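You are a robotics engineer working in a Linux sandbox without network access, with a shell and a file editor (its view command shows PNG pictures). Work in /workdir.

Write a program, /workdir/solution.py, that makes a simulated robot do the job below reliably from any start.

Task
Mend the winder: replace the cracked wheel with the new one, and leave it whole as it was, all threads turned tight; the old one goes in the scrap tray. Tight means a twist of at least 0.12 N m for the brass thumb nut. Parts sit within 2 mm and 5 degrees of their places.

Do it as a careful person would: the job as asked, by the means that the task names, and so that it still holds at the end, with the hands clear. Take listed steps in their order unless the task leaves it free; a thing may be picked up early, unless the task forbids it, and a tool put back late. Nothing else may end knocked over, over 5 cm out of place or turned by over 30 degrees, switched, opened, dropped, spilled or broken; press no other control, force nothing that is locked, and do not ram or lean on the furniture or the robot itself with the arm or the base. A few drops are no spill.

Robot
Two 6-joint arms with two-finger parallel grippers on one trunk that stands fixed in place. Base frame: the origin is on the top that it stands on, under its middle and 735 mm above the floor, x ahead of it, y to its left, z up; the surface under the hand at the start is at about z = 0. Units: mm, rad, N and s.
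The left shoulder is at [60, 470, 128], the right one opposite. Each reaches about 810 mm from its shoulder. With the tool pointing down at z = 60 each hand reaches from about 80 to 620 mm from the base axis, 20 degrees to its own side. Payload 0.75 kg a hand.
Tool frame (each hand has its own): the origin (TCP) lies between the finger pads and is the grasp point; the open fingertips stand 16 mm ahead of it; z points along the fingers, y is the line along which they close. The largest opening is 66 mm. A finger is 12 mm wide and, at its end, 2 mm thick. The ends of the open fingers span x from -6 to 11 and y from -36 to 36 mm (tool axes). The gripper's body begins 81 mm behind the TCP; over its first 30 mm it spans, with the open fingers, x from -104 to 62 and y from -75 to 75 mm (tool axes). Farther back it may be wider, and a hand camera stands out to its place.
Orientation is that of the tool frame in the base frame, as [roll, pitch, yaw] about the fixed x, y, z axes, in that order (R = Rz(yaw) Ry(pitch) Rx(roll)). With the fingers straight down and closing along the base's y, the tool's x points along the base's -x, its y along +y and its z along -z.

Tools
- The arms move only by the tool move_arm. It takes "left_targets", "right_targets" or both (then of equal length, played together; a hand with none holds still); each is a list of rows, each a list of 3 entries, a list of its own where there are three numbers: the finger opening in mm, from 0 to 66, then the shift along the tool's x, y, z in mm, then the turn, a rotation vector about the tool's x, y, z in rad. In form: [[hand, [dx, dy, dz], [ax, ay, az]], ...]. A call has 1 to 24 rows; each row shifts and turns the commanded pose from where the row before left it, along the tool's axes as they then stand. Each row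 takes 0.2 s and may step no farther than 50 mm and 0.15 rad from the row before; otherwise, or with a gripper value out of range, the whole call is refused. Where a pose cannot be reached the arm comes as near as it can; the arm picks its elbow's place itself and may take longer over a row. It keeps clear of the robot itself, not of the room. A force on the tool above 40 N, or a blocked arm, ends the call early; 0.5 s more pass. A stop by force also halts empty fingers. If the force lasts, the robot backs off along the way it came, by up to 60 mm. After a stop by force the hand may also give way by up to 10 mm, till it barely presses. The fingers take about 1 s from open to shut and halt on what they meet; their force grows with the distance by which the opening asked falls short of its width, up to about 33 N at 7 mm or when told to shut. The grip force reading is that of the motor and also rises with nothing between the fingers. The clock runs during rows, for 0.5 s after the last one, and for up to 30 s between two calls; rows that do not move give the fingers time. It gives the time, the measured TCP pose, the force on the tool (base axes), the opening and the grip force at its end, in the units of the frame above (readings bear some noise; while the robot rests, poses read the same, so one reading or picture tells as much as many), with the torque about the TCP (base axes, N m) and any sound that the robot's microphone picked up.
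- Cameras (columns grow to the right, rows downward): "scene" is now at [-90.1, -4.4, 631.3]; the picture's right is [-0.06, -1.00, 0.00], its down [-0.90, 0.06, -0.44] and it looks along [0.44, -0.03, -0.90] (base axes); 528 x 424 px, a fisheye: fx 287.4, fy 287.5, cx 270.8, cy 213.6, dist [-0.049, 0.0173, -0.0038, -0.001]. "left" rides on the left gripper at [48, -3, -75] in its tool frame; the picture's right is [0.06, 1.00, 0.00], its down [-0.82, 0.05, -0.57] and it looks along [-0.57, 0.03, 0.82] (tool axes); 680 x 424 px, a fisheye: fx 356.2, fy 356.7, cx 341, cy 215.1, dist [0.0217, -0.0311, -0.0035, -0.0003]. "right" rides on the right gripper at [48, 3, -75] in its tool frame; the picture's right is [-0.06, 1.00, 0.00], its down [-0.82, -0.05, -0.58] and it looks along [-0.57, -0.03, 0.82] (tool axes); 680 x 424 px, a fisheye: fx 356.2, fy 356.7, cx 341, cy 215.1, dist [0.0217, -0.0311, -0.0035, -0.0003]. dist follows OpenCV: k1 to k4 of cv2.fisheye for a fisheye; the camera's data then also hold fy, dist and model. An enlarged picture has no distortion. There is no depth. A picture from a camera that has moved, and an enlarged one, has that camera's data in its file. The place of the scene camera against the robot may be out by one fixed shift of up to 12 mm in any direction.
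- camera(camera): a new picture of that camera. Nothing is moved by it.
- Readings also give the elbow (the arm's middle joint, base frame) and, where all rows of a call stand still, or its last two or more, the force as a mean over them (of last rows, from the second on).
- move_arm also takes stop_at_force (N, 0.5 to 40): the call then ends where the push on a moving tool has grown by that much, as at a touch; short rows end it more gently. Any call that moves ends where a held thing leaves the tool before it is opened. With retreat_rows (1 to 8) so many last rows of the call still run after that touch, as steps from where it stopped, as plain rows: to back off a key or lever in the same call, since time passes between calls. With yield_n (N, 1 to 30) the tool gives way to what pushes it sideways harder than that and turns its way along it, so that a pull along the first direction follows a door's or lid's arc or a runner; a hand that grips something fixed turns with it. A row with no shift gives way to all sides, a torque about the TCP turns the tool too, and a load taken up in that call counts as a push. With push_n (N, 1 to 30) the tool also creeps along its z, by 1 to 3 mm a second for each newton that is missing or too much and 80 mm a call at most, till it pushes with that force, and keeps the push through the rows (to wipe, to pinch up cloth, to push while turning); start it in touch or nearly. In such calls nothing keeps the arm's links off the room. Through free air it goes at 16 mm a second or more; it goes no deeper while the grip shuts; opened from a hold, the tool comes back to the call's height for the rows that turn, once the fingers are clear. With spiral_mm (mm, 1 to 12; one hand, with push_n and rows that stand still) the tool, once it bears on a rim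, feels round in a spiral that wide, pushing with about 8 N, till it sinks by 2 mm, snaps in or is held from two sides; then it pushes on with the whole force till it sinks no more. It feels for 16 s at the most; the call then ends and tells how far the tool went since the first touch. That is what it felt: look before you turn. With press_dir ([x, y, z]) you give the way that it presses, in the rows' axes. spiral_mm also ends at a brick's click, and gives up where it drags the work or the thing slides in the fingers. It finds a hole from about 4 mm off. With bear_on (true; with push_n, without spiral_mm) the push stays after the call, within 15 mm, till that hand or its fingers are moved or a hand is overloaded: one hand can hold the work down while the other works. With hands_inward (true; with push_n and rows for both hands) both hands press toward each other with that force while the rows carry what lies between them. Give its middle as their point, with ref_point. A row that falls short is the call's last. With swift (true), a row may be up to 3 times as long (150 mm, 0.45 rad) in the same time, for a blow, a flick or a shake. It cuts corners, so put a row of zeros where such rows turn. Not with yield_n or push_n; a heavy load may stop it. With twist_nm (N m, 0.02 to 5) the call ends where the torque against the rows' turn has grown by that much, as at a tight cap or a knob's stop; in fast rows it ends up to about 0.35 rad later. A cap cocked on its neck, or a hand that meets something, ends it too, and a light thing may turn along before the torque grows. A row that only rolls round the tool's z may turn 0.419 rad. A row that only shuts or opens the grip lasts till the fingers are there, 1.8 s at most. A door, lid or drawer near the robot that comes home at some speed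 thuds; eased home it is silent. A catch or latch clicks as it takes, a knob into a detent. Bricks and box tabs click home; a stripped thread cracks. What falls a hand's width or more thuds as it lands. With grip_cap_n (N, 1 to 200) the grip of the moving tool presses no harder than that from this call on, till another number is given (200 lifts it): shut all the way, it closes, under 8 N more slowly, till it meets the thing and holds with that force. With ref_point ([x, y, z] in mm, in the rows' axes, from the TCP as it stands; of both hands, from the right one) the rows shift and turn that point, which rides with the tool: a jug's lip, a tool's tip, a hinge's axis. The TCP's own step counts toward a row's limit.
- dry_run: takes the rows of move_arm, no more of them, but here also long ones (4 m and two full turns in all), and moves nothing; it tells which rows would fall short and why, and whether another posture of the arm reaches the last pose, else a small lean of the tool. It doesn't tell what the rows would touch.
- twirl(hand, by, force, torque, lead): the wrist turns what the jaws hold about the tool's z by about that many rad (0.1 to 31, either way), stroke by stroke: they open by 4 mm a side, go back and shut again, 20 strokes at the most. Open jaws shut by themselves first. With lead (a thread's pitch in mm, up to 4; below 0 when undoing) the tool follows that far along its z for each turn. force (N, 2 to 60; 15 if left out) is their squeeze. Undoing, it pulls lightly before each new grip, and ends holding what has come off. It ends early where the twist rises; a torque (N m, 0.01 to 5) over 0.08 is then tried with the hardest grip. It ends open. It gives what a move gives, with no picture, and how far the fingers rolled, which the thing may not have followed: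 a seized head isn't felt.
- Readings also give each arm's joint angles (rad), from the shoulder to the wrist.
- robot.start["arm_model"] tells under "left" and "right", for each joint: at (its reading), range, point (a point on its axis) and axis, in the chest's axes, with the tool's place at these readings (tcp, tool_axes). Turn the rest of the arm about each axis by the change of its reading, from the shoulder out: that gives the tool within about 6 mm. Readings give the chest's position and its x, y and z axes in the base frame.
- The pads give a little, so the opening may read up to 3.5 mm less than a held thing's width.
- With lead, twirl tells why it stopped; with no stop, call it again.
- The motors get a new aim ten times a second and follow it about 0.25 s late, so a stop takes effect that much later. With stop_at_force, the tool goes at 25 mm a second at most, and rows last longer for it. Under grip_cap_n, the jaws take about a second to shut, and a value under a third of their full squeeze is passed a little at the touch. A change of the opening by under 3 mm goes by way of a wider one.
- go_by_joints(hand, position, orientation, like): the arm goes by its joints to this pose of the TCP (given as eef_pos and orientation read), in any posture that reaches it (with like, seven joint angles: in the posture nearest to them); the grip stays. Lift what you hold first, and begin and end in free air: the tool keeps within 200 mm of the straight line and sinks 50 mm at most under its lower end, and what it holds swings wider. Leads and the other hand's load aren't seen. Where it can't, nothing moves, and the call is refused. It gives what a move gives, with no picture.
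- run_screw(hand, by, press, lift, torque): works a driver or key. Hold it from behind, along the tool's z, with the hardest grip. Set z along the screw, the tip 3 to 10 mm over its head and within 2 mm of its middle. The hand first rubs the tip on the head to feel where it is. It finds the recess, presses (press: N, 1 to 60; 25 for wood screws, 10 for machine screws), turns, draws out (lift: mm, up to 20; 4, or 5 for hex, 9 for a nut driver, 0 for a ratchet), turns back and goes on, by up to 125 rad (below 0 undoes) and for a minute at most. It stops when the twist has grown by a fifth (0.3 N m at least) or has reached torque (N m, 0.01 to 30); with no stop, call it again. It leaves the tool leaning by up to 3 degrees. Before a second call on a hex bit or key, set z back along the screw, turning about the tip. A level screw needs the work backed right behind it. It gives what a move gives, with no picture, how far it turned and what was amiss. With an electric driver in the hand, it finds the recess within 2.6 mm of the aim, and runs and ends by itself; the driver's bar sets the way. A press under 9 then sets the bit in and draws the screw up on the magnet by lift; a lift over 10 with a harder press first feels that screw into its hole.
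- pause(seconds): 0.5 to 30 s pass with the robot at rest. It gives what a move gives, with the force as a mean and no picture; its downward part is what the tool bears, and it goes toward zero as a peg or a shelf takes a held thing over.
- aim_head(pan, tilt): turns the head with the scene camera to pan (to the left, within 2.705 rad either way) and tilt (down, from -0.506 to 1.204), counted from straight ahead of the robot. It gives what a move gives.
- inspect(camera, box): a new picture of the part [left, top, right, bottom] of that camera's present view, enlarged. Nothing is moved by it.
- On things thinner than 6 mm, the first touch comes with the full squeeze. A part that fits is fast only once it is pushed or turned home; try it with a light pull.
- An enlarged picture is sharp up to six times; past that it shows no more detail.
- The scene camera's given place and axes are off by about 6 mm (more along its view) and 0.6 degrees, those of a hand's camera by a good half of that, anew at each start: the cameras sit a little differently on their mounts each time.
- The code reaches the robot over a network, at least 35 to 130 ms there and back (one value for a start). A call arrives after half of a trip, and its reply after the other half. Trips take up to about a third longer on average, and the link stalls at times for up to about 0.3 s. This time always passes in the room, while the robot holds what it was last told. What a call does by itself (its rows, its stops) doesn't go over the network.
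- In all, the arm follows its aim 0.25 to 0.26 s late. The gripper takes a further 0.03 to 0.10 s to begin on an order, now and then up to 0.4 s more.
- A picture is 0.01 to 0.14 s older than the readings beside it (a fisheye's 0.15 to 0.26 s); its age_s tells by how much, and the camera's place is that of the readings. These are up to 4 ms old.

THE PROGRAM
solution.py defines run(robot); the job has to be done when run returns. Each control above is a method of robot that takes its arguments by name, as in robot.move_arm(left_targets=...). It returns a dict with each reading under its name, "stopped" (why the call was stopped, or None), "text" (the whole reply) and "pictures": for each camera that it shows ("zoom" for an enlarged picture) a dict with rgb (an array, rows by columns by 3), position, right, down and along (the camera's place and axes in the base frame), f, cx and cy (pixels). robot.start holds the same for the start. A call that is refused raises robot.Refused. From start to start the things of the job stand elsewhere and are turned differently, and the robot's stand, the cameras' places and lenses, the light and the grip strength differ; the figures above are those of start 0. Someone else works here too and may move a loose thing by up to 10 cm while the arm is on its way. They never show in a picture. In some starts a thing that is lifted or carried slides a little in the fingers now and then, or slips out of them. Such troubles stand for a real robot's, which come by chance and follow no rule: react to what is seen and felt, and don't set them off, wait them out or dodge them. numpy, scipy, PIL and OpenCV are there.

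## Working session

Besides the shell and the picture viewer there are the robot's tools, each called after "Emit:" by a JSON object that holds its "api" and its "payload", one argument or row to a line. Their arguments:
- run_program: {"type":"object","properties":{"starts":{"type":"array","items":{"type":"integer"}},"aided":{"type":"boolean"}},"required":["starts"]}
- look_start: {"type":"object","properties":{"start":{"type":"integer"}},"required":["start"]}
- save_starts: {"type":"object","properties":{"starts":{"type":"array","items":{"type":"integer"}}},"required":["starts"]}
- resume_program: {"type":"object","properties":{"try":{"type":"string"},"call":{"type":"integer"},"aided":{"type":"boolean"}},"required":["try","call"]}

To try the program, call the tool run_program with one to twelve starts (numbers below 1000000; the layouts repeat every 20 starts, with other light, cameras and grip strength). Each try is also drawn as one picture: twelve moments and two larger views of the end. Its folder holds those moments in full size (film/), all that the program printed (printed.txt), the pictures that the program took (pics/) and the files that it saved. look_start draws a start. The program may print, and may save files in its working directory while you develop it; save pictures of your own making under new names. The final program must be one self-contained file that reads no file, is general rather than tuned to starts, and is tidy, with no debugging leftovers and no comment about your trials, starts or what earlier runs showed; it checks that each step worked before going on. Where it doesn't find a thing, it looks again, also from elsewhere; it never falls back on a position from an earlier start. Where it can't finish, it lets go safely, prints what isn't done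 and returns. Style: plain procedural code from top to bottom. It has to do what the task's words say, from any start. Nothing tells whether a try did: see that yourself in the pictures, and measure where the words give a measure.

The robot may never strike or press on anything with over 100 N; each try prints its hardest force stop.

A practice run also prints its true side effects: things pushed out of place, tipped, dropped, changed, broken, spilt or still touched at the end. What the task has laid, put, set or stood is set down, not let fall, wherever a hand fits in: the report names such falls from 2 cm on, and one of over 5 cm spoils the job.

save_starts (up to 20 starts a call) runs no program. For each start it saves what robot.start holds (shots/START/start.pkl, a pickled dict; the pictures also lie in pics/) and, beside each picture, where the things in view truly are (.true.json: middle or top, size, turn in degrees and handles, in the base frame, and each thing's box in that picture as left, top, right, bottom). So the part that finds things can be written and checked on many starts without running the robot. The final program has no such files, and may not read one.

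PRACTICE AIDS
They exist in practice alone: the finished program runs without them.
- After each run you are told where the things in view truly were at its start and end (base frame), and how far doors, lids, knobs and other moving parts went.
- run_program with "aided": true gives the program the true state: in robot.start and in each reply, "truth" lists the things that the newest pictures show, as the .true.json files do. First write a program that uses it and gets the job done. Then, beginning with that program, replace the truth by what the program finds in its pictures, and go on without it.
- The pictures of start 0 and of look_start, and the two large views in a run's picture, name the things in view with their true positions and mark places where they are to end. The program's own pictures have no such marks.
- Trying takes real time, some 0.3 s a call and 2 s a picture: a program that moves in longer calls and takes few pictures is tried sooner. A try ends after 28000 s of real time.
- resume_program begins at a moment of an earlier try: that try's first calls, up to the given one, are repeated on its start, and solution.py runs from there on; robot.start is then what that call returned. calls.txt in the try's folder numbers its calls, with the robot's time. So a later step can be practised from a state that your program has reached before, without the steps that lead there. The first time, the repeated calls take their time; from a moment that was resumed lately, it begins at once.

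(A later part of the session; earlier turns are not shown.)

```bash
cd /workdir && sed -n 1,420p src/c_vis.py
```

```text
# ---------------------------------------------------------------- pictures

def to_pixels(picture, points):
    """Pixels of points that are given in the camera's frame."""
    radius = np.maximum(np.hypot(points[..., 0], points[..., 1]), 1e-9)
    if "dist" in picture:
        angle = np.arctan2(radius, points[..., 2])
        scale = angle * np.polyval([*picture["dist"][::-1], 1], np.minimum(angle, 1.35) ** 2) / radius
    else:
        scale = 1 / np.maximum(points[..., 2], 1e-3)
    return points[..., :2] * scale[..., None] * picture["focal"] + picture["centre"]


def to_rays(picture, pixels):
    flat = (np.asarray(pixels, float) - picture["centre"]) / picture["focal"]
    radius = np.maximum(norm(flat, axis=-1, keepdims=True), 1e-9)
    angle = np.arctan(radius)
    if "dist" in picture:
        for _ in range(10):
            angle = radius / np.polyval([*picture["dist"][::-1], 1], np.minimum(angle, 1.35) ** 2)
    return np.concatenate([flat / radius * np.sin(angle), np.cos(angle)], -1)


def on_level(picture, camera, pixels, height):
    rays = to_rays(picture, pixels) @ camera[:3, :3].T
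    return camera[:3, 3] + rays * (height - camera[2, 3]) / np.minimum(rays[..., 2:], -1e-3)


def sample(image, pixels):
    return cv2.remap(image, np.clip(pixels, -9, 9999).astype(np.float32), None, cv2.INTER_LINEAR)


def prepared(picture, grey=None):
    """The picture with a map, from 0 to 1, of each colour of the job; the colour cast is taken out."""
    picture = dict(picture)
    smooth = cv2.GaussianBlur(picture["rgb"].astype(np.float32), (0, 0), 0.8)
    logs = np.log(smooth + 3)
    a, b, light = logs[..., 0] - logs[..., 1], logs[..., 1] - logs[..., 2], logs.mean(2)
    if grey is None:
        chroma = np.dstack([a, b])[::3, ::3][(abs(light - 4.9) < 0.6)[::3, ::3]]
        grey = np.array([0.06, 0.10], np.float32)
        for radius in (0.2, 0.12, 0.08, 0.06):
            near = chroma[norm(chroma - grey, axis=1) < radius]
            if len(near) > 30:
                grey = np.median(near, axis=0)
    a, b = a - grey[0], b - grey[1]
    blue = ramp(-a - b, 0.15, 0.32)
    red = ramp(a - 0.6 * abs(b), 0.25, 0.5)
    yellow = ramp(b - a, 0.08, 0.25) * ramp(b, 0.2, 0.3)
    colourless, around = (1 - blue) * (1 - red) * (1 - yellow), np.ones((51, 51))
    axes = np.array([picture["right"], picture["down"], picture["along"]]).T
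    picture.update(
        focal=np.array([picture["f"], picture.get("fy", picture["f"])]),
        centre=np.array([picture["cx"], picture["cy"]]),
        camera=frame(picture["position"], turn(turn_vector(axes))),
        grey=grey, tones=np.sqrt(smooth), light=light, blue=blue, red=red, yellow=yellow,
        brass=ramp(b, 0.55, 0.8) * ramp(a, 0.75, 0.55),
        dim=ramp(np.percentile(light, 80) - light, 0.3, 0.6) * (1 - blue) * (1 - red),
        brown=ramp(a, 0.08, 0.15) * ramp(b - a, 0.22, 0.08) * (1 - red),
        black=ramp(cv2.dilate(light, around) - light, 0.6, 0.9) * colourless,
        white=ramp(cv2.dilate(light, around) - light, 0.65, 0.4) * colourless,
        lighter=ramp(light - cv2.erode(light, around), 0.5, 0.8) * colourless,
        pale=ramp(light, 4.05, 4.35) * (1 - blue) * (1 - red) * ramp(b, 0.45, 0.3),
        ground=np.maximum(ramp(-a - b, 0.06, 0.18), red))
    picture["bench"] = np.maximum(blue, picture["pale"])
    for colour in ("black", "dim", "brass", "brown", "red", "bench"):
        picture["not " + colour] = 1 - picture[colour]
    return picture


def take_picture(robot, camera):
    return dict(prepared(robot.camera(camera=camera)["pictures"][camera]), robot=robot, source=camera)


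def enlarged(picture, point, half):
    """A new picture of half so many pixels round this point of the camera's frame, and its camera in that frame."""
    middle = np.clip(to_pixels(picture, point), half, np.subtract(picture["rgb"].shape[1::-1], half)).astype(int)
    reply = picture["robot"].inspect(camera=picture["source"], box=np.r_[middle - half, middle + half].tolist())
    zoom = prepared(reply["pictures"]["zoom"], picture["grey"])
    return zoom, inv(picture["camera"]) @ zoom["camera"]


# ---------------------------------------------------------------- finding things by their colours
# A pattern lists, for places x, y in a thing's frame, a colour, a height and the region there that should show it.

def winder_pattern(x, y):
    edge = outside_box(x, y, BODY_X, BODY_Y)
    inside, outside = (-10 < edge) & (edge < -2), (2 < edge) & (edge < 12)
    corners = [inside & (np.hypot(x - cx, y - cy) < 30) for cx in BODY_X for cy in BODY_Y]
    felt = np.hypot(x - FELT_CENTRE[0], y - FELT_CENTRE[1]) / FELT_RADIUS
    return [*(("pale", height, corner) for corner in corners for height in (MAT_TOP + 10, BODY_TOP - 3)),
            ("ground", PLATE_TOP, outside), ("ground", MAT_TOP + 4, outside),
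            ("red", PLATE_TOP, felt < 0.9), ("pale", PLATE_TOP, (1.2 < felt) & (felt < 1.6))]


def tray_pattern(x, y):
    edge, rim = outside_box(x, y, TRAY_X, TRAY_Y), TRAY_RIM - TRAY_FLOOR
    return [("red", rim, edge < 0), ("not bench", rim, (-8 < edge) & (edge < 0)),
            ("not red", rim, (1 < edge) & (edge < 8))]


def part_pattern(part):
    def pattern(x, y):
        radius = np.hypot(x, y)
        if part is NUT:
            return [("brass", 9, (6 < radius) & (radius < 13)), ("not brass", 9, (13 < radius) & (radius < 21))]
        hub, tyre = (12 < radius) & (radius < 18), (20 < radius) & (radius < 25)
        if part is OLD_WHEEL:
            return [("yellow", PART_HEIGHT, hub), ("brown", PART_HEIGHT, tyre)]
        return [("white", PART_HEIGHT, hub), ("not black", 7, (31 < radius) & (radius < 36)),
                *(("black", PART_HEIGHT, tyre & (way > 0.7 * radius)) for way in (x, y, -x, -y))]
    return pattern


def match(picture, camera, pattern, size, centre, reach, cell, yaws=(0.0,), weight=None):
    """The pose within reach of centre, at its height, where the pattern fits best, and how well (0 to 1)."""
    def square(half):
        steps = np.arange(-round(half / cell), round(half / cell) + 1) * cell
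        return np.stack(np.meshgrid(steps, steps, 0.0, indexing="ij"), -1)[:, :, 0]

    area, patch = centre + square(reach + size), square(size)
    views = [sample(picture[colour], to_pixels(picture, apply(inv(camera), area + UP * height)))
             for colour, height, _ in pattern(np.zeros(1), np.zeros(1))]
    places = area[len(patch) // 2:-(len(patch) // 2), len(patch) // 2:-(len(patch) // 2)]
    best, pose = -1.0, None
    for yaw in yaws:
        x, y, _ = np.moveaxis(patch @ turn(UP * yaw), 2, 0)
        score = weight(places) if weight else 1.0
        for view, (_, _, region) in zip(views, pattern(x, y)):
            score = score * cv2.matchTemplate(view, np.float32(region / region.sum()), cv2.TM_CCORR)
        if score.max() > best:
            best, pose = score.max(), frame(places.reshape(-1, 3)[score.argmax()], turn(UP * yaw))
    return pose, best


# ---------------------------------------------------------------- fitting outlines
# An outline is (points, tangents, colour inside, colour outside); it runs anticlockwise seen from above.

def circle(radius, centre, count=40):
    angle = np.arange(count) * 2 * np.pi / count
    spokes = np.c_[np.cos(angle), np.sin(angle), np.zeros(count)]
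    return centre + radius * spokes, np.cross(UP, spokes)


def find_edges(picture, view, outline, reach):
    """Search across the outline for its edge: the pixels, the normals and where one was found."""
    points, tangents, inner, outer = outline
    pixels = to_pixels(picture, apply(view, points))
    along = to_pixels(picture, apply(view, points + 0.1 * tangents)) - pixels
    normals = along[:, ::-1] * [-1, 1] / np.maximum(norm(along, axis=1), 1e-9)[:, None]
    steps = np.arange(-reach - 4, reach + 4.1, 0.5)
    lines = pixels[:, None] + steps[:, None] * normals[:, None]
    slope = norm(gaussian_filter1d(sample(picture["tones"], lines), 1.2, axis=1, order=1), axis=2)[:, 6:-6]
    if "smooth" in (inner, outer):
        way = 1 if inner == "smooth" else -1
        rough = np.maximum.accumulate(slope[:, ::way] > 5 * np.median(slope[:, ::way][:, :8]), axis=1)
        fitting = (rough & (rough.cumsum(1) < 7))[:, ::way]
    else:
        fitting = np.minimum(gaussian_filter1d(sample(picture[inner], lines), 1.5, axis=1)[:, :-12],
                             gaussian_filter1d(sample(picture[outer], lines), 1.5, axis=1)[:, 12:])
    steps = steps[6:-6]
    merit = (fitting > 0.4) * fitting * slope * (1 - 0.4 * abs(steps) / (reach + 1))
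    row = np.arange(len(points))
    best = np.clip(merit.argmax(1), 3, len(steps) - 4)
    best += slope[row[:, None], best[:, None] + np.arange(-2, 3)].argmax(1) - 2
    before, peak, after = (slope[row, best + k] for k in (-1, 0, 1))
    fraction = np.clip(0.5 * (before - after) / np.minimum(before - 2 * peak + after, -1e-6), -1, 1)
    return pixels + (steps[best] + 0.5 * fraction)[:, None] * normals, normals, merit.max(1) > 0


def fit_outlines(picture, guess, outlines, spread, pivot, reaches, grain=0.6):
    """Adjust a thing's pose in the camera's frame till its outlines lie on the picture's edges.

    spread is how far off the guess may be (shift, and turn about pivot, in the thing's axes).
    Returns the pose, which outline points fit, and the spread that remains.
    """
    points = np.vstack([outline[0] for outline in outlines])
    prior = np.diag(1 / np.square(spread))
    change = np.zeros(6)

    def view(change):
        return guess @ frame(pivot + change[:3], turn(change[3:])) @ frame(-np.asarray(pivot))

    def misses(change):
        return ((to_pixels(picture, apply(view(change), points)) - edges) * normals).sum(1)

    for reach in reaches:
        matches = [find_edges(picture, view(change), outline, reach) for outline in outlines]
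        edges, normals, found = (np.concatenate(part) for part in zip(*matches))
        for scale in np.geomspace(reach, max(grain, reach / 15), 5):
            miss = misses(change)
            jacobian = np.stack([misses(change + unit * 1e-4) - miss for unit in np.eye(6)], 1) / 1e-4
            weight = found / (1 + (miss / scale) ** 2) ** 2 / max(scale, 1) ** 2
            normal_matrix = jacobian.T @ (jacobian * weight[:, None]) + prior
            change = change - np.linalg.solve(normal_matrix, jacobian.T @ (weight * miss) + prior @ change)
    return view(change), found & (abs(misses(change)) < 2 * grain), np.sqrt(np.diag(inv(normal_matrix)))


def finger_outlines(opening):
    """The fingers' edges as the hand camera sees them, in the tool's frame."""
    edges = (((9.6, 0, 16.07), (-1, 0, 0), np.linspace(2.5, 9.3, 8), 1),
             ((-1.26, 0, 16.07), (-0.168, 0, -1), np.linspace(2, 50, 16), 1),
             ((9.6, -2.05, 16.07), (0.237, 0.309, -1), np.linspace(3, 30, 14), -1))
    outlines = []
    for sign in (1, -1):
        for corner, way, distances, sense in edges:
            points = (np.add(corner, [0, opening / 2, 0]) + distances[:, None] * way) * [1, sign, 1]
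            tangents = np.tile(np.multiply(way, [1, sign, 1]) * sense * sign, (len(points), 1))
            outlines.append((points, tangents, "dim", "not dim"))
    return outlines


def fit_mount(picture, mount, opening):
    """Where the hand camera sits, from the open fingers in its picture, and how well they fit (0 to 1)."""
    best = mount, 0.0
    for depth in (0, 7, -7, 14, -14):
        view, fits, _ = fit_outlines(picture, frame(UP * depth) @ inv(mount), finger_outlines(opening),
                                     [4, 4, 4, 0.005, 0.005, 0.005], mount[:3, 3], (30, 15, 7, 4))
        if fits.mean() > best[1]:
            best = inv(view), fits.mean()
    return best


def winder_outlines(eye):
    """The red felt disc and those rounded top edges that stand against the mat, seen from eye."""
    outlines = [(*circle(FELT_RADIUS, FELT_CENTRE, 20), "red", "pale")]
    (x0, x1), (y0, y1) = BODY_X, BODY_Y
    corners = np.array([[x, y, BODY_TOP - BODY_ROUNDING] for x, y in ((x0, y0), (x1, y0), (x1, y1), (x0, y1))])
    for start, end in zip(corners, np.roll(corners, -1, axis=0)):
        along = (end - start) / norm(end - start)
        out = np.cross(along, UP)
        sight = eye - (start - BODY_ROUNDING * out)
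        if sight @ out < BODY_ROUNDING:
            angle = np.arctan2(sight[2], sight @ out) - np.arccos(BODY_ROUNDING / np.hypot(sight[2], sight @ out))
            graze = BODY_ROUNDING * ((np.cos(angle) - 1) * out + np.sin(angle) * UP)
            points = start + graze + np.arange(9, norm(end - start) - 9, 3.0)[:, None] * along
            outlines.append((points, np.tile(along, (len(points), 1)), "pale", "ground"))
    return outlines


def fit_winder(picture, guess, doubt, wheel=None):
    """The winder's pose in the camera's frame, from a guess that is this many mm off, or None."""
    steps, doubt = 25 * np.arange(-(doubt // 20), doubt // 20 + 1), min(doubt, 20)
    reach = np.clip(picture["f"] * 1.5 * doubt / norm(apply(guess, UP * PLATE_TOP)), 12, 45)
    hub = face_outlines(wheel["faces"][0], wheel["seat"]) if wheel else []
    best, most = None, 50
    picture["fit"] = 0, np.zeros(6)
    for shift in product(steps, steps, [0]):
        view = guess @ frame(shift)
        for reaches in (np.geomspace(reach, 8, 3), (6, 3)):
            view, fits, left = fit_outlines(picture, view, winder_outlines(inv(view)[:3, 3]) + hub,
                                            [doubt] * 3 + [doubt / 200] * 3, UP * 80, reaches)
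        picture["fit"] = max(picture["fit"], (fits.sum(), left), key=lambda f: f[0])
        if fits.sum() >= most and left[:3].max() < 1.0 and left[3:5].max() < 0.012:
            best, most = view, fits.sum()
    return best


def face_outlines(face, level=0.0):
    return [(*circle(radius, UP * (level + height), 151), inside, outside) for radius, height, inside, outside in face]


def shows_groove(picture, view):
    """Whether the wheel's hub has the ring groove that only its top has."""
    spokes = np.stack([circle(radius, UP * PART_HEIGHT)[0] for radius in np.arange(7, 18, 0.5)], 1)
    light = sample(picture["light"], to_pixels(picture, apply(view, spokes)))
    banks = np.minimum(np.maximum.accumulate(light, 1), np.maximum.accumulate(light[:, ::-1], 1)[:, ::-1])
    return np.median((banks - light).max(1)) > 0.08


def fit_part(picture, camera, part, guess, reach, spread):
    """The pose of a part that is within reach of the guess, or None, and whether it shows its underside."""
    view = inv(camera) @ guess
    spot, score = match(picture, inv(view), part_pattern(part), 37, np.zeros(3), reach, 1.0)
    original = picture
    if score > part["match"]:  # glare can wash the colours out, but leaves the edges
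        view = view @ spot
    if part is NUT:
        picture, lens = enlarged(picture, apply(view, UP * PART_HEIGHT), 61)
        camera, view = camera @ lens, inv(lens) @ view
        scale = picture["f"] / norm(view[:3, 3])
        reaches, grain = scale * np.array([2.5, 1.5, 1.0]), 0.25 * scale
    else:
        reaches, grain = np.geomspace(5 * picture["f"] / norm(view[:3, 3]), 3, 4), 0.6
    tries = [fit_outlines(picture, view, face_outlines(face), spread, UP * PART_HEIGHT / 2, reaches, grain)
             for face in part["faces"]]
    side = np.argmax([fits.mean() * favour for (_, fits, _), favour in zip(tries, (1.0, 1.4))])
    view, fits, _ = tries[side]
    original["part fit"] = score, *[t[1].mean() for t in tries]
    if fits.mean() < 0.58:
        return None, False
    return camera @ view, side == 1 or (part is NEW_WHEEL and not shows_groove(picture, view))


def surface_of(part):
    """Points on the part, counted from its centre, and the outward area that each stands for."""
    spokes, radius = circle(1, 0, 24)[0], part["radius"]
    points = [spokes * radius + UP * height * PART_HEIGHT / 3 for height in (-1, 0, 1)]
    areas = [spokes * radius * PART_HEIGHT / 3] * 3
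    for ring, side in product(np.arange(0.125, 1, 0.25) * radius, (UP, -UP)):
        points.append(spokes * ring + side * PART_HEIGHT / 2)
        areas.append(np.tile(side * ring * radius / 4, (len(spokes), 1)))
    return np.vstack(points), np.vstack(areas)


def fit_fallen(picture, camera, part, spot, fingers):
    """The rough pose of a part that rests near the spot in any position, or None; the fingers are left out."""
    skin = picture[part["colour"]]
    merits = np.dstack([skin - 0.5, 0.5 * (skin - picture["bench"]) if part is NUT else 0.15 - skin])
    for finger in fingers:
        cv2.fillConvexPoly(merits, cv2.convexHull(to_pixels(picture, finger).astype(np.int32)), (-0.1, -0.1))
    merits = cv2.GaussianBlur(merits, (0, 0), 2)
    points, areas = surface_of(part)

    def poses(trials):
        x, y, lift, tilt, way = trials
        height = lift + part["radius"] * abs(np.sin(tilt)) + PART_HEIGHT / 2 * np.cos(tilt)
        return spot + np.c_[x, y, height], Rotation.from_euler("yz", np.c_[tilt, way]).as_matrix()

    def misfit(trials):
        centres, axes = poses(trials)
        rays = centres[:, None] + points @ axes.transpose(0, 2, 1) - camera[:3, 3]
        sizes = np.maximum(-(areas @ axes.transpose(0, 2, 1) * rays).sum(2), 0) / norm(rays, axis=2) ** 3
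        rim, hub = np.moveaxis(sample(merits, to_pixels(picture, rays @ camera[:3, :3])), 2, 0)
        return -(sizes * np.where(norm(points[:, :2], axis=1) < min(HUB_RADIUS, part["radius"] - 1), hub, rim)).sum(1)

    bounds = [(-35, 35), (-35, 35), (-5, 25), (-np.pi / 2, np.pi / 2), (-2, 2)]
    best = differential_evolution(misfit, bounds, strategy="rand1bin", maxiter=150, popsize=40, seed=0,
                                  polish=False, vectorized=True, updating="deferred")
    (centre,), (axes,) = poses(best.x)
    score = -best.fun * (norm(centre - camera[:3, 3]) / part["radius"]) ** 2
    log('fallen', score, best.x)
    return levelled(backed(frame(centre, axes), PART_HEIGHT / 2)) if score > 1.5 else None
```

```bash
cd /workdir && sed -n 1,370p src/d_job.py
```

```text
# ---------------------------------------------------------------- looking

def park(arm):
    """Bring the empty hand up and to its own side, out of the scene camera's way, with the upper arm upright."""
    point = np.array([360.0, 290.0 * arm["sign"], 220.0])
    tool = tool_pose(arm)
    if norm(tool[:3, 3] - point) > 40:
        if tool[2, 3] < CLEAR_HEIGHT:
            move_to(arm, raised(tool, 25), 8.0)
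            move_to(arm, raised(tool, CLEAR_HEIGHT + 25 - tool[2, 3]), 25.0)
        arm["grip"] = 66.0
        move_to(arm, frame(point, pointing_down(easy_yaw(arm, point))))
        send(arm, [arm["aim"]])


def travel(arm, goal, height=CLEAR_HEIGHT, stride=30.0):
    """Go up to this height, across and down to the goal; a hand that leans far is righted for the way."""
    tool = tool_pose(arm)
    up, over = (raised(pose, max(height - pose[2, 3], 0)) for pose in (tool, goal))
    if tool[2, 3] < height - 3:
        move_to(arm, up, stride / 2)
    for pose in (up, over):
        if pose[2, 2] > -0.87 and norm(difference(goal, tool)[3:]) > 1:
            move_to(arm, frame(pose[:3, 3], pointing_down(yaw_of(pose))), stride)
    move_to(arm, over, stride)
    if goal[2, 3] < height - 3:
        move_to(arm, goal, stride / 2)


def calibrate_mount(arm):
    """Measure the hand camera's place, against another background if need be."""
    best = 0.4
    for swing in (0.0, 0.8, -1.6):
        roll(arm, swing)
        mount, quality = fit_mount(take_picture(arm["robot"], arm["side"]), arm["mount"], arm["width"])
        log('mount', quality, mount[:3, 3])
        if quality > best:
            arm["mount"], best = mount, quality
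        if best > 0.7:
            return


def view_bench(job, pan):
    """An enlarged picture of the bench by the scene camera, with the hands out of the way."""
    for arm in job["arms"]:
        park(arm)
    job["robot"].aim_head(pan=pan, tilt=1.1)
    picture = take_picture(job["robot"], "scene")
    return enlarged(picture, apply(inv(picture["camera"]), BENCH), 150)[0]


def survey(job):
    """Find the winder, the tray and the mat."""
    for pan in PANS:
        picture = view_bench(job, pan)
        camera = picture["camera"]
        winder, score = match(picture, camera, winder_pattern, 125, BENCH, 220, 3.0, np.arange(0, 2 * np.pi, 0.06))
        tray, tray_score = match(picture, camera, tray_pattern, 85, BENCH + UP * TRAY_FLOOR, 360, 3.0,
                                 np.arange(0, np.pi, 0.07))
        log('survey', score, tray_score, winder[:2, 3], np.degrees(yaw_of(winder)), tray[:2, 3])
        if score > 0.03:
            view = fit_outlines(picture, inv(camera) @ winder, winder_outlines(apply(inv(winder), camera[:3, 3])),
                                [5, 5, 0.01, 1e-4, 1e-4, 0.1], np.zeros(3), (8, 4))[0]
            job["winder"] = camera @ view
        if tray_score > 0.3:
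            job["tray"] = tray
        if score > 0.03 and tray_score > 0.3:
            break
    # Once seen, they keep their places while a fallen part hides their marks; the hand cameras check them.
    require("winder" in job and "tray" in job, "the winder and the scrap tray were not both found")
    job["bench"] = picture
    map_mat(job, picture)
    job["spare"] = search_picture(job, NEW_WHEEL, picture, camera)


def map_mat(job, picture):
    """Note the mat's far end and the spots on it that are clear."""
    bare = cv2.distanceTransform(np.uint8(cv2.medianBlur(picture["blue"], 5) > 0.5), cv2.DIST_L2, 5)
    rows, columns = np.nonzero(bare > 4)
    mat = on_level(picture, picture["camera"], np.c_[columns, rows], MAT_TOP)
    room = bare[rows, columns] * apply(inv(picture["camera"]), mat)[:, 2] / picture["f"]
    near = norm(mat - job["winder"][:3, 3], axis=1) < 300
    require(near.any(), "the mat was not found")
    clear = np.round(mat[near & (room >= min(40, room[near].max())), :2] / 20) * 20
    job["mat_end"] = np.percentile(mat[near, 0], 99) + 10
    job["clearing"] = [frame([*spot, MAT_TOP]) for spot in np.unique(clear, axis=0)]


def from_winder(job, points):
    """How far the points lie outside the winder's footprint."""
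    x, y, _ = np.moveaxis(apply(inv(job["winder"]), points), -1, 0)
    return outside_box(x, y, BODY_X, BODY_Y)


def place_on_winder(job, point):
    return frame(apply(job["winder"], point))


def on_spindle(job, place):
    return norm(place[:2, 3] - job["winder"][:2, 3]) < 9 and place[2, 3] < SPINDLE_TIP - 1


def hide_capstan(job, picture, camera):
    """Take the capstan's brass out of the picture, so that it isn't mistaken for the nut's."""
    capstan = apply(inv(camera) @ job["winder"], [(*CAPSTAN[:2], z) for z in np.arange(50, CAPSTAN[3], 4)])
    for point, pixel in zip(capstan, to_pixels(picture, capstan)):
        cv2.circle(picture["brass"], pixel.astype(int).tolist(), int(9 * picture["f"] / norm(point)), 0, -1)


def search_picture(job, part, picture, camera):
    """The place on the spindle, on the winder or round it where the picture shows the part, or None."""
    hide_capstan(job, picture, camera)

    def at_spindle(spots):
        return 1.0 * (norm(spots[..., :2] - job["winder"][:2, 3], axis=-1) < 7)

    def on_plate(spots):
        return 0.85 * (from_winder(job, spots) < 0)

    def on_bench(spots):
        sight = spots + (camera[:3, 3] - spots) * (PLATE_TOP - MAT_TOP - PART_HEIGHT) / camera[2, 3]
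        unhidden = np.minimum(from_winder(job, spots), from_winder(job, sight)) > 0
        return 0.7 * unhidden * (spots[..., 0] < job["mat_end"] + 60)

    regions = ((part["seat"] + 3, at_spindle), (PLATE_TOP + 3, on_plate), (MAT_TOP, on_bench))
    place, score = max((match(picture, camera, part_pattern(part), 37, BENCH + UP * level, 380, 2.0, weight=weight)
                        for level, weight in regions), key=lambda found: found[1])
    log('search', part["name"], score, place[:3, 3])
    return place if score > part["match"] else None


def look_for(job, part):
    """Roughly where the part is: by the last survey, then with the head turned, then by the hand cameras."""
    for pan in PANS:
        picture = view_bench(job, pan) if pan else job["bench"]
        place = search_picture(job, part, picture, picture["camera"])
        if place is not None:
            return place
    for arm in job["arms"]:
        take_bearings(job, arm)
        x, y = job["winder"][:2, 3] * [1, arm["sign"]]
        for ahead, aside in ((x, y + 50), (job["mat_end"] - 20, 90), (320, 230), (170, 120)):
            point = np.array([ahead, aside * arm["sign"], 210])
            travel(arm, frame(point, pointing_down(easy_yaw(arm, point))))
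            send(arm, [arm["aim"]])
            place = search_picture(job, part, take_picture(job["robot"], arm["side"]), tool_pose(arm) @ arm["mount"])
            if place is not None:
                park(arm)
                return place
        park(arm)
    require(False, "the %s was not found" % part["name"])


def locate_hand(job, arm, picture, doubt):
    """Correct the hand's pose by the winder in its picture; False if that isn't seen well enough."""
    view = fit_winder(picture, inv(tool_pose(arm) @ arm["mount"]) @ job["winder"], doubt, job["mounted"])
    if view is not None:
        note_tool_pose(arm, job["winder"] @ inv(view) @ inv(arm["mount"]))
    return view is not None


def take_bearings(job, arm):
    """Look down on the winder, once for each arm, to learn how far its readings are off."""
    point = apply(job["winder"], UP * 170)
    for swing in (0.0, 0.7, -0.7):
        if not arm["located"]:
            travel(arm, frame(point, pointing_down(easy_yaw(arm, point) + swing)) @ frame([20, 0, 0]))
            send(arm, [arm["aim"]])
            arm["located"] = locate_hand(job, arm, take_picture(job["robot"], arm["side"]), 40.0)
    require(arm["located"], "the %s hand's camera does not show the winder" % arm["side"])


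def glance(job, arm):
    """A picture by the hand camera; over the winder it also corrects the hand's pose."""
    picture = take_picture(job["robot"], arm["side"])
    tool = inv(job["winder"]) @ tool_pose(arm)
    if norm(tool[:2, 3]) < 25 and on_spindle(job, arm["place"]):
        require(any(locate_hand(job, arm, picture, doubt) for doubt in (6.0, 20.0, 1.5)), "the winder is not where it was")
    elif outside_box(*tool[:2, 3], BODY_X, BODY_Y) < 0 and tool[2, 3] > 105 and tool[2, 2] < -0.85:
        locate_hand(job, arm, picture, 6.0)
    return picture


def see_part(job, arm, reach=10):
    """Measure the place of the part that the open hand is at."""
    for _ in range(2):
        picture = glance(job, arm)
        place, arm["upturned"] = fit_part(picture, tool_pose(arm) @ arm["mount"], arm["part"], arm["place"], reach,
                                          [reach / 2] * 3 + [0.15, 0.15, 1e-3])
        log('see', arm["part"]["name"][:3] + '!' * int(arm["upturned"]), np.array(picture["part fit"]), *(() if place is None else (apply(inv(job["winder"]), place[:3, 3]), np.degrees(place[:2, 2]))))
        if place is not None:
            arm["place"] = levelled(place)
            return
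    require(False, "the %s is not where it was expected" % arm["part"]["name"])


def see_fallen(job, arm):
    """Measure the place of the part ahead of the open hand, however it lies."""
    picture, part = glance(job, arm), arm["part"]
    camera, spot = tool_pose(arm) @ arm["mount"], apply(arm["place"], UP * PART_HEIGHT / 2)
    spot[2] = PLATE_TOP if spot[2] > PLATE_TOP else MAT_TOP
    fingers = [apply(inv(arm["mount"]), finger_points(arm["width"], side, 55)) for side in (1, -1)]
    hide_capstan(job, picture, camera)
    place = fit_fallen(picture, camera, part, spot, fingers)
    require(place is not None, "the %s is not where it was expected" % part["name"])
    centre = apply(place, UP * PART_HEIGHT / 2)
    sight = (centre - camera[:3, 3]) / norm(centre - camera[:3, 3])
    mirrored = backed(frame(centre, turn(sight * np.pi) @ place[:3, :3]), PART_HEIGHT / 2)  # it has the same outline
    for guess in (place, mirrored, backed(frame(centre), PART_HEIGHT / 2)):
        fine, _ = fit_part(picture, camera, part, guess, 10, [8, 8, 8, 0.15, 0.15, 1e-3])
        log('  guess', np.degrees(tilt_of(guess)), np.array(picture["part fit"]))
        if fine is not None:
            break
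    arm["place"] = place if fine is None else levelled(fine)
    log('see fallen', fine is not None, apply(inv(job["winder"]) @ arm["place"], UP * 7), np.degrees(tilt_of(place)), np.degrees(tilt_of(arm["place"])))


def see_held(job, arm):
    """Measure how the part sits in the fingers."""
    for _ in range(2):
        require(holds(arm), "the %s has left the fingers" % arm["part"]["name"])
        picture = glance(job, arm)
        held, _ = fit_part(picture, arm["mount"], arm["part"], arm["held"], 10, [4, 1, 4, 0.02, 0.15, 1e-3])
        log('held', np.array(picture["part fit"]), *(() if held is None else (held[:3, 3], np.degrees(held[:2, 2]), 'at', apply(inv(job["winder"]), (tool_pose(arm) @ held)[:3, 3]))))
        if held is not None:
            arm["held"] = held
            return
    require(False, "the %s is not seen in the fingers" % arm["part"]["name"])


def tray_has_moved(job, arm):
    """Whether the hand camera shows the tray elsewhere than it was; its new place is noted."""
    tray, score = match(glance(job, arm), tool_pose(arm) @ arm["mount"], tray_pattern, 85, job["tray"][:3, 3], 120, 2.0,
                        np.arange(0, np.pi, 0.1))
    log('tray', score, tray[:3, 3] - job["tray"][:3, 3])
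    moved = score > 0.12 and norm(tray[:3, 3] - job["tray"][:3, 3]) > 20
    if moved:
        job["tray"] = tray
    return moved


# ---------------------------------------------------------------- planning grasps

def grasp_pose(part, place, yaw, lean):
    return place @ frame(UP * PART_HEIGHT / 2, pointing_down(yaw, lean)) @ frame([-part["pad"], 0, -11 - 3 * abs(lean)])


def opening_for(part):
    return 2 * part["radius"] + 14


def finger_points(opening, side, length):
    """Points on so much of one finger, in the tool's frame."""
    return [(x, side * (opening / 2 + y), FINGER_REACH - h) for h in np.arange(0, length, 8)
            for x in (-1.3 - 0.168 * h, 4, 9.6 + 0.237 * h) for y in (0, 2 + 0.309 * h)]


@cache
def hand_points(opening):
    """Points on the fingers, and a little outside the gripper's body and its camera."""
    body = np.mgrid[-110:68:9j, -80:80:8j, -111:-75:2j].reshape(3, -1).T
    return np.vstack([finger_points(opening, 1, 81), finger_points(opening, -1, 81), body,
                      [(70, y, -58) for y in (-25, 0, 25)]])


def awkwardness(job, arm, part, tool, opening=None):
    """How badly the open hand, at this pose, is hemmed in by the things round the part, or is out of reach."""
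    points = apply(tool, hand_points(opening or opening_for(part)))
    x, y, z = apply(inv(job["winder"]), points).T
    others = [(0, 0, 26, 70)] if part is NUT else [(0, 0, 4, SPINDLE_TIP), (*NUT_REST[:2], 13, 69)]
    if part is not NEW_WHEEL and job["spare"] is not None:
        others.append((*apply(inv(job["winder"]), job["spare"][:3, 3])[:2], 26, MAT_TOP + PART_HEIGHT))
    gaps = [(np.hypot(x - px, y - py) - radius)[z < top + 1] for px, py, radius, top in (*POSTS, *others)]
    gaps.append(outside_box(x, y, BODY_X, BODY_Y)[z < BODY_TOP])
    gaps.append(abs(outside_box(*apply(inv(job["tray"]), points).T[:2], TRAY_X, TRAY_Y) + 2)[z < TRAY_RIM + 3] - 2)
    gaps.append(np.hypot(points[:, 0], points[:, 1]) - 45)  # the trunk
    gaps.append((job["mat_end"] + 25 + 0.7 * z - points[:, 0])[z > 50])  # the leaflet that leans behind the mat
    gaps.append(z[z < 0])
    crowding = sum((1 - gap.min(initial=14) / 14) ** 2 - gap.min(initial=0) / 3 for gap in gaps)
    strain = max(overreach(arm, raised(tool, 35)), 0) / 4 + 10 * max(abs(wrist_bend(arm, tool) - 1.25) - 0.9, 0)
    failures = sum(norm(tool[:3, :3] - pose[:3, :3]) < 0.7 and norm(tool - pose) < 90 for pose in job["failures"])
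    return crowding + strain + abs(tool[2, 1]) + 0.5 * failures


def best_yaw(job, arm, part, place, lean):
    """The cost of the best yaw for the hand round the part at this place, and that yaw."""
    easy, now = easy_yaw(arm, place[:3, 3]), wrist_turn(arm)
    return min((awkwardness(job, arm, part, grasp_pose(part, place, easy + swing, lean)) + 0.05 * abs(swing - now),
                easy + swing) for swing in np.linspace(-2.2, 2.2, 45))


def tipped(part, site, yaw, angle):
    """The part's pose when it rests on its rim at this site, tipped by this angle toward yaw."""
    height = part["radius"] * np.sin(angle) + PART_HEIGHT / 2 * np.cos(angle)
    return backed(frame(site[:3, 3] + UP * height, turn(turn(UP * yaw)[:, 1] * angle)), PART_HEIGHT / 2)


def plan_standing(job, arm, part):
    """The cost of the best way for this hand to stand the part on its rim on the mat, the part's pose and the yaw."""
    angle = 1.4 if part is NUT else np.pi / 2  # the nut stands so low that the hand's camera would meet the mat
    options = []
    for site, swing in product(job["clearing"], np.linspace(-2.1, 2.1, 15)):
        yaw = easy_yaw(arm, site[:3, 3]) + swing
        stand = tipped(part, site, yaw, angle)
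        tool = grasp_pose(part, stand, yaw, TURNING_LEAN)
        options.append((sum(awkwardness(job, arm, part, backed(tool, distance)) for distance in (0, 30)), stand, yaw))
    return min(options, key=lambda option: option[0])


def clear_site(job, arm, lean):
    """A clear spot of the mat that suits the hand at this lean."""
    return min(job["clearing"], key=lambda site: best_yaw(job, arm, arm["part"], site, lean)[0]
               + norm(site - tool_pose(arm)) / 500)


def plan_transfer(job, part, source, target):
    """The arm that best takes the part from the source to the target, with its grasp noted in it."""
    options = []
    for arm in job["arms"]:
        for lean in (0.0,) if part is NUT and on_spindle(job, source) else LEANS:
            (cost, yaw), (end_cost, _) = (best_yaw(job, arm, part, place, lean) for place in (source, target))
            distance = norm(shoulder(arm) - job["winder"][:3, 3])
            options.append((cost + end_cost + abs(lean) + distance / 1000, arm, lean, yaw))
    cost, arm, lean, yaw = min(options, key=lambda option: option[0])
    log('plan', cost, arm['side'], lean, np.degrees(yaw))
    require(cost < 8, "no hand can get at the %s" % part["name"])
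    arm.update(part=part, place=source, lean=lean, yaw=yaw)
    return arm


# ---------------------------------------------------------------- handling

def planned_grasp(arm):
    return grasp_pose(arm["part"], arm["place"], arm["yaw"], arm["lean"])


def holds(arm):
    width = 2 * arm["part"]["radius"]
    return arm["grip"] < width and abs(arm["width"] - width + 1.5) < 4


def held_place(arm):
    return tool_pose(arm) @ arm["held"]


def hover(job, arm):
    """Bring the open hand to some way behind its grasp, and find the part from there."""
    take_bearings(job, arm)
    arm["grip"] = opening_for(arm["part"])
    travel(arm, backed(planned_grasp(arm), max(70, 95 - arm["place"][2, 3])))
    picture = glance(job, arm)
    place, _ = fit_part(picture, tool_pose(arm) @ arm["mount"], arm["part"], arm["place"], 30, [15, 15, 15, 0.15, 0.15, 1e-3])
    log('hover', np.array(picture["part fit"]), *(() if place is None else (apply(inv(job["winder"]), place[:3, 3]), np.degrees(place[:2, 2]))))
    if place is not None and tilt_of(inv(arm["place"]) @ place) < 0.17:
        arm["place"] = levelled(place)
    else:
        see_fallen(job, arm)


def come_near(job, arm):
    """Bring the open hand down till its fingertips are just over the part."""
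    cost, arm["yaw"] = best_yaw(job, arm, arm["part"], arm["place"], arm["lean"])
    require(cost < 6, "the fingers have no room round the %s" % arm["part"]["name"])
    move_to(arm, backed(planned_grasp(arm), 45), 16.0)
    see_part(job, arm, 12)
    move_to(arm, backed(planned_grasp(arm), 18), 9.0)


def reach_for(job, part, place, target):
    """Bring an open hand that can take the part to the target to it, and down unless it stands; returns its arm."""
```

```bash
cd /workdir && sed -n 371,720p src/d_job.py
```

```text
    arm = plan_transfer(job, part, place, target)
    hover(job, arm)
    if tilt_of(arm["place"]) < STEEP and tilt_of(inv(place) @ arm["place"]) > 0.17:
        park(arm)
        arm = plan_transfer(job, part, arm["place"], target)
        hover(job, arm)
    if tilt_of(arm["place"]) < STEEP:
        come_near(job, arm)
    return arm


def close_in(job, arm):
    """Centre the open fingers on the part and shut them."""
    part = arm["part"]
    for across in (1.0, 0.7):
        see_part(job, arm)
        goal = raised(planned_grasp(arm), max(MAT_TOP - 1 - arm["place"][2, 3], 0))
        if on_spindle(job, arm["place"]):  # the fingertips stay clear of the wheel under the nut, and reach below a wheel
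            goal = raised(goal, max(NUT["seat"] + 3.5 - arm["place"][2, 3], 0) if part is NUT else -2)
        settle(arm, goal, across, 1.8)
    require(norm(difference(goal, tool_pose(arm))[:3]) < 6, "the fingers did not get round the %s" % part["name"])
    set_grip(arm, 2 * part["radius"] - 10)
    arm["held"] = inv(tool_pose(arm)) @ arm["place"] @ frame(np.zeros(3), turn(UP * arm["yaw"]))
    arm["held"][1, 3] = 0
    require(holds(arm), "the fingers missed the %s" % part["name"])


def lift_out(job, arm):
    """Raise the held part slowly, so that it comes straight off the spindle or out from between other things."""
    start, level = tool_pose(arm), held_place(arm)[2, 3]
    for _ in range(2):
        move_to(arm, raised(start, 10), 4.0)
        see_held(job, arm)
        if held_place(arm)[2, 3] > level + 4:
            return move_to(arm, raised(start, 20 if level < THREAD_START else 12), 5.0)
    move_to(arm, raised(tool_pose(arm), -10), 4.0)
    set_grip(arm, opening_for(arm["part"]))
    require(False, "the %s does not come up" % arm["part"]["name"])


def carrying_pose(arm, place):
    return place @ frame(np.zeros(3), turn(UP * arm["yaw"])) @ inv(arm["held"])


def carry_over(job, arm, place):
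    """Carry the held part, no higher than the things on the way require, till it is over the place."""
    arm["yaw"] = best_yaw(job, arm, arm["part"], place, arm["lean"])[1]
    way, berth = np.linspace(held_place(arm)[:3, 3], place[:3, 3], 40), arm["part"]["radius"] + 25
    x, y, _ = apply(inv(job["winder"]), way).T
    tops = [top for px, py, radius, top in POSTS if np.hypot(x - px, y - py).min() < radius + berth]
    tops.append(SPINDLE_TIP if from_winder(job, way).min() < berth else TRAY_RIM)
    goal = carrying_pose(arm, raised(place, max(tops) + 11 - place[2, 3]))
    travel(arm, goal, goal[2, 3], 18.0)


def touch_down(arm, goal):
    """Lower the hand in small steps to about the goal, till what is below bears its part."""
    idle = push_on(arm)
    for height in np.arange(4, -12, -3):
        move_to(arm, raised(goal, height), 3.0)
        if push_on(arm) > idle + 4 or tool_pose(arm)[2, 3] > goal[2, 3] + height + 4:
            return


def set_down(job, arm, place):
    """Lower the held part till the place below it bears it, and let go."""
    for height in (25, 10):
        see_held(job, arm)
        move_to(arm, raised(carrying_pose(arm, place), height), 3 + height / 3)
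    touch_down(arm, carrying_pose(arm, place))
    set_grip(arm, opening_for(arm["part"]) - 4)
    arm["place"] = place
    move_to(arm, backed(tool_pose(arm), 30), 7.0)


def lay_flat(job, arm, top=np.zeros(3)):
    """Pinch the standing part under the hand and lean it over onto the mat, with the face that looks toward top up."""
    part, opening = arm["part"], 30.0
    depth = 10 + 0.4 * part["radius"]

    def easiest(tools):
        return min(tools, key=lambda tool: awkwardness(job, arm, part, tool, opening) + tool[2, 2]
                   + 0.1 * wrapped(yaw_of(tool) - easy_yaw(arm, tool[:3, 3])) ** 4)

    def pinch():
        facing = np.arctan2(arm["place"][1, 2], arm["place"][0, 2])
        spot = apply(arm["place"], UP * PART_HEIGHT / 2 + (depth / 2 - part["radius"]) * turn(UP * facing)[:, 0])
        return easiest(frame(spot, pointing_down(facing + side * np.pi / 2) @ turn([*leans, 0]))
                       @ frame([-4, 0, depth / 2 - FINGER_REACH])
                       for side, *leans in product((1, -1), (0, 0.2, -0.2), (0, 0.3, -0.3)))

    arm["grip"] = opening
    move_to(arm, backed(pinch(), 50), 12.0)
    see_fallen(job, arm)
    require(tilt_of(arm["place"]) >= STEEP, "the %s does not stand after all" % part["name"])
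    grasp = pinch()
    move_to(arm, backed(grasp, 22), 12.0)
    arm["place"] = frame(grasp[:3, 3])
    settle(arm, grasp, 2.0, 2.5)
    set_grip(arm, 2)
    require(7 < arm["width"] < 19, "the fingers missed the %s" % part["name"])
    move_to(arm, raised(grasp, 15), 5.0)
    goal = easiest(frame(apply(tipped(part, site, 0, np.pi / 2 - abs(lean)), UP * PART_HEIGHT / 2),
                         pointing_down(easy_yaw(arm, site[:3, 3]) + swing) @ turn([lean, 0, 0]))
                   @ frame([-4, 0, depth - part["radius"] - FINGER_REACH])
                   for site, swing, lean in product(job["clearing"], np.linspace(-1.5, 1.5, 7), (0.72, -0.72))
                   if lean * (grasp[:3, 1] @ top) <= 0)
    log('lay', awkwardness(job, arm, part, grasp, opening), awkwardness(job, arm, part, goal, opening), goal[:3, 3])
    travel(arm, raised(goal, 22), CLEAR_HEIGHT + part["radius"], 18.0)
    move_to(arm, raised(goal, 10), 4.0)
    touch_down(arm, goal)
    set_grip(arm, PART_HEIGHT + 9)
    move_to(arm, backed(tool_pose(arm), 35), 5.0)


def turn_over(job, arm):
    """Right the upturned part that the hand is at: stand it on its rim, then lay it down on its other face."""
    part = arm["part"]
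    if best_yaw(job, arm, part, arm["place"], TURNING_LEAN)[0] > 2 or tilt_of(arm["place"]) > 0.1:
        site = clear_site(job, arm, TURNING_LEAN)
        close_in(job, arm)
        lift_out(job, arm)
        carry_over(job, arm, site)
        set_down(job, arm, site)
    place = arm["place"]
    park(arm)
    arm = min(job["arms"], key=lambda arm: best_yaw(job, arm, part, place, TURNING_LEAN)[0] + plan_standing(job, arm, part)[0])
    arm.update(part=part, place=place, lean=TURNING_LEAN, yaw=best_yaw(job, arm, part, place, TURNING_LEAN)[1])
    cost, stand, yaw = plan_standing(job, arm, part)
    log('turning', best_yaw(job, arm, part, place, TURNING_LEAN)[0], cost, arm['side'], stand[:3, 3], np.degrees(yaw), len(job["clearing"]))
    require(cost < 6, "there is no room to turn the %s over" % part["name"])
    hover(job, arm)
    come_near(job, arm)
    close_in(job, arm)
    lift_out(job, arm)
    arm["yaw"] = yaw
    travel(arm, raised(carrying_pose(arm, stand), 40), stride=18.0)
    set_down(job, arm, stand)
    travel(arm, frame(stand[:3, 3] + UP * 85, pointing_down(easy_yaw(arm, stand[:3, 3]))))
    see_fallen(job, arm)
    if tilt_of(arm["place"]) >= STEEP:
        lay_flat(job, arm, -stand[:3, 2])


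def fetch(job, part, target):
    """Find the part, see that it lies right side up, and bring a hand down to it; returns its arm."""
    for _ in range(4):
        arm = reach_for(job, part, look_for(job, part), target)
        if tilt_of(arm["place"]) >= STEEP:
            lay_flat(job, arm)
        elif arm["upturned"]:
            turn_over(job, arm)
        else:
            return arm
        survey(job)
    require(False, "the %s does not come to lie right side up" % part["name"])


def put_on_spindle(job, arm, level):
    """Guide the held part down the spindle to this height; where it catches, slide it to the middle."""
    arm["place"] = place_on_winder(job, UP * level)
    carry_over(job, arm, arm["place"])
    for height, across in ((SPINDLE_TIP + 7, 1.0), (SPINDLE_TIP + 5, 0.5)):
        see_held(job, arm)
        settle(arm, carrying_pose(arm, raised(arm["place"], height - level)), across, 3.0)
    for _ in range(30):
        miss = difference(arm["place"], held_place(arm))
        if miss[2] > -1.5:
            return set_grip(arm, opening_for(arm["part"]) - 2)
        if push_on(arm) < (14 if norm(miss[:2]) < 0.4 else 5):
            move_to(arm, raised(tool_pose(arm), max(miss[2] - 1.5, -4.5)), 2.5)
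        miss = difference(arm["place"], held_place(arm))
        if norm(miss[:2]) > 0.2:
            nudge(arm, miss[:3] / max(1, norm(miss[:2]) / 2), np.eye(3))
        see_held(job, arm)
    require(False, "the %s does not go down the spindle" % arm["part"]["name"])


def let_go(job, arm):
    """After a setback, put down what the hand still holds, unless the spindle bears it, and open the fingers."""
    if arm["part"] and arm["grip"] < 2 * arm["part"]["radius"]:
        try:
            if holds(arm) and not on_spindle(job, held_place(arm)):
                site = clear_site(job, arm, arm["lean"])
                carry_over(job, arm, site)
                move_to(arm, raised(carrying_pose(arm, site), 10), 8.0)
                touch_down(arm, carrying_pose(arm, site))
        finally:
            set_grip(arm, opening_for(arm["part"]) - 4)


# ---------------------------------------------------------------- the nut's thread

def grip_for_stroke(job, arm, swing):
    """Turn the open hand back to this swing of the wrist and grip the nut anew."""
    require(arm["lean"] == 0, "the hand is not upright over the nut")
    set_grip(arm, opening_for(NUT))
    roll(arm, swing - wrist_turn(arm))
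    arm["yaw"] = easy_yaw(arm, arm["place"][:3, 3]) + swing
    close_in(job, arm)


def unscrew(job, arm):
    """Undo the nut stroke by stroke till a small lift shows that it is free."""
    for count in range(1, 14):
        grip_for_stroke(job, arm, -SWING)
        if count == 1:
            roll(arm, 0.5, 0.1)
        roll(arm, SWING - wrist_turn(arm))
        if count * 2 * SWING > (THREAD_START - NUT["seat"]) * 2 * np.pi or arm["place"][2, 3] > THREAD_START:
            move_to(arm, raised(tool_pose(arm), 5), 3.0)
            see_held(job, arm)
            if held_place(arm)[2, 3] > THREAD_START + 2:
                return
    require(False, "the nut does not come off")


def screw_home(job, arm):
    """Turn the nut down stroke by stroke till it is seated and tight."""
    for _ in range(14):
        grip_for_stroke(job, arm, SWING)
        low = arm["place"][2, 3] < NUT["seat"] + 2.2
        twist = 0
        if roll(arm, -SWING - wrist_turn(arm), 0.1 if low else 0.4, twist_nm=TWIST_LEAST):
            job["idle twists"].append(twist_on(arm))
        elif low:
            for _ in range(7):
                send(arm, [arm["aim"]] * 4)
                twist = max(twist, twist_on(arm) - np.median(job["idle twists"]))
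                log('twist', twist)
                if twist > TWIST_WANTED:
                    break
                roll(arm, -0.05)
        if twist > TWIST_LEAST:
            set_grip(arm, opening_for(NUT))
            see_part(job, arm)
            if arm["place"][2, 3] < NUT["seat"] + 1.2:
                return
    require(False, "the nut does not come tight on its seat")


# ---------------------------------------------------------------- the job

def put_nut_aside(job):
    rest = place_on_winder(job, NUT_REST)
    arm = fetch(job, NUT, rest)
    if on_spindle(job, arm["place"]):
        unscrew(job, arm)
    else:
        close_in(job, arm)
    lift_out(job, arm)
    carry_over(job, arm, rest)
    set_down(job, arm, rest)
    see_part(job, arm)


def in_tray(job, place):
    x, y, _ = apply(inv(job["tray"]), place[:3, 3])
    return outside_box(x, y, TRAY_X, TRAY_Y) < 2 - OLD_WHEEL["radius"]


def scrap_old_wheel(job):
    if not in_tray(job, look_for(job, OLD_WHEEL)):
        arm = fetch(job, OLD_WHEEL, job["tray"])
        close_in(job, arm)
        job["mounted"] = None
        lift_out(job, arm)
        for _ in range(3):
            carry_over(job, arm, job["tray"])
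            if not tray_has_moved(job, arm):
                break
        set_down(job, arm, job["tray"])
        survey(job)
        require(in_tray(job, look_for(job, OLD_WHEEL)), "the cracked wheel is not in the tray")


def fit_new_wheel(job):
    arm = fetch(job, NEW_WHEEL, place_on_winder(job, UP * NEW_WHEEL["seat"]))
    if not seated(job, arm):
        close_in(job, arm)
        lift_out(job, arm)
        put_on_spindle(job, arm, NEW_WHEEL["seat"])
        see_part(job, arm)
        require(seated(job, arm), "the new wheel is not on its seat")
    job["mounted"] = NEW_WHEEL


def seated(job, arm):
    place = arm["place"]
    return on_spindle(job, place) and place[2, 3] < arm["part"]["seat"] + 2 and tilt_of(place) < 0.08


def put_nut_on(job):
    start = place_on_winder(job, UP * THREAD_START)
    arm = fetch(job, NUT, start)
    if not on_spindle(job, arm["place"]):
        close_in(job, arm)
        lift_out(job, arm)
        put_on_spindle(job, arm, THREAD_START)
        if arm["lean"]:
            survey(job)
            arm = fetch(job, NUT, start)
    checkpoint(job, 'nut on ' + arm["side"])
    screw_home(job, arm)
    undo_test(job, arm)


def attempt(job, step):
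    """Try the step, and after a setback let go, look anew and try again; True once it has worked."""
    job["failures"] = []
    for _ in range(ATTEMPTS):
        try:
            for arm in job["arms"]:
                let_go(job, arm)
            checkpoint(job, 'STEP ' + step.__name__)
            survey(job)
            step(job)
            return True
        except (RuntimeError, job["robot"].Refused) as trouble:
            print("Setback:", trouble)
            log('SETBACK', trouble)
            job["failures"] += [tool_pose(arm) for arm in job["arms"]]
    return False


def run(robot):
    job = {"robot": robot, "arms": [make_arm(robot, side) for side in ("left", "right")], "mounted": OLD_WHEEL,
           "idle twists": []}
    for arm in job["arms"]:
        park(arm)
        calibrate_mount(arm)
    for step in (put_nut_aside, scrap_old_wheel, fit_new_wheel, put_nut_on):
        if not attempt(job, step):
            print("Not done:", step.__name__)
            break
    for arm in job["arms"]:
        let_go(job, arm)
        park(arm)
```

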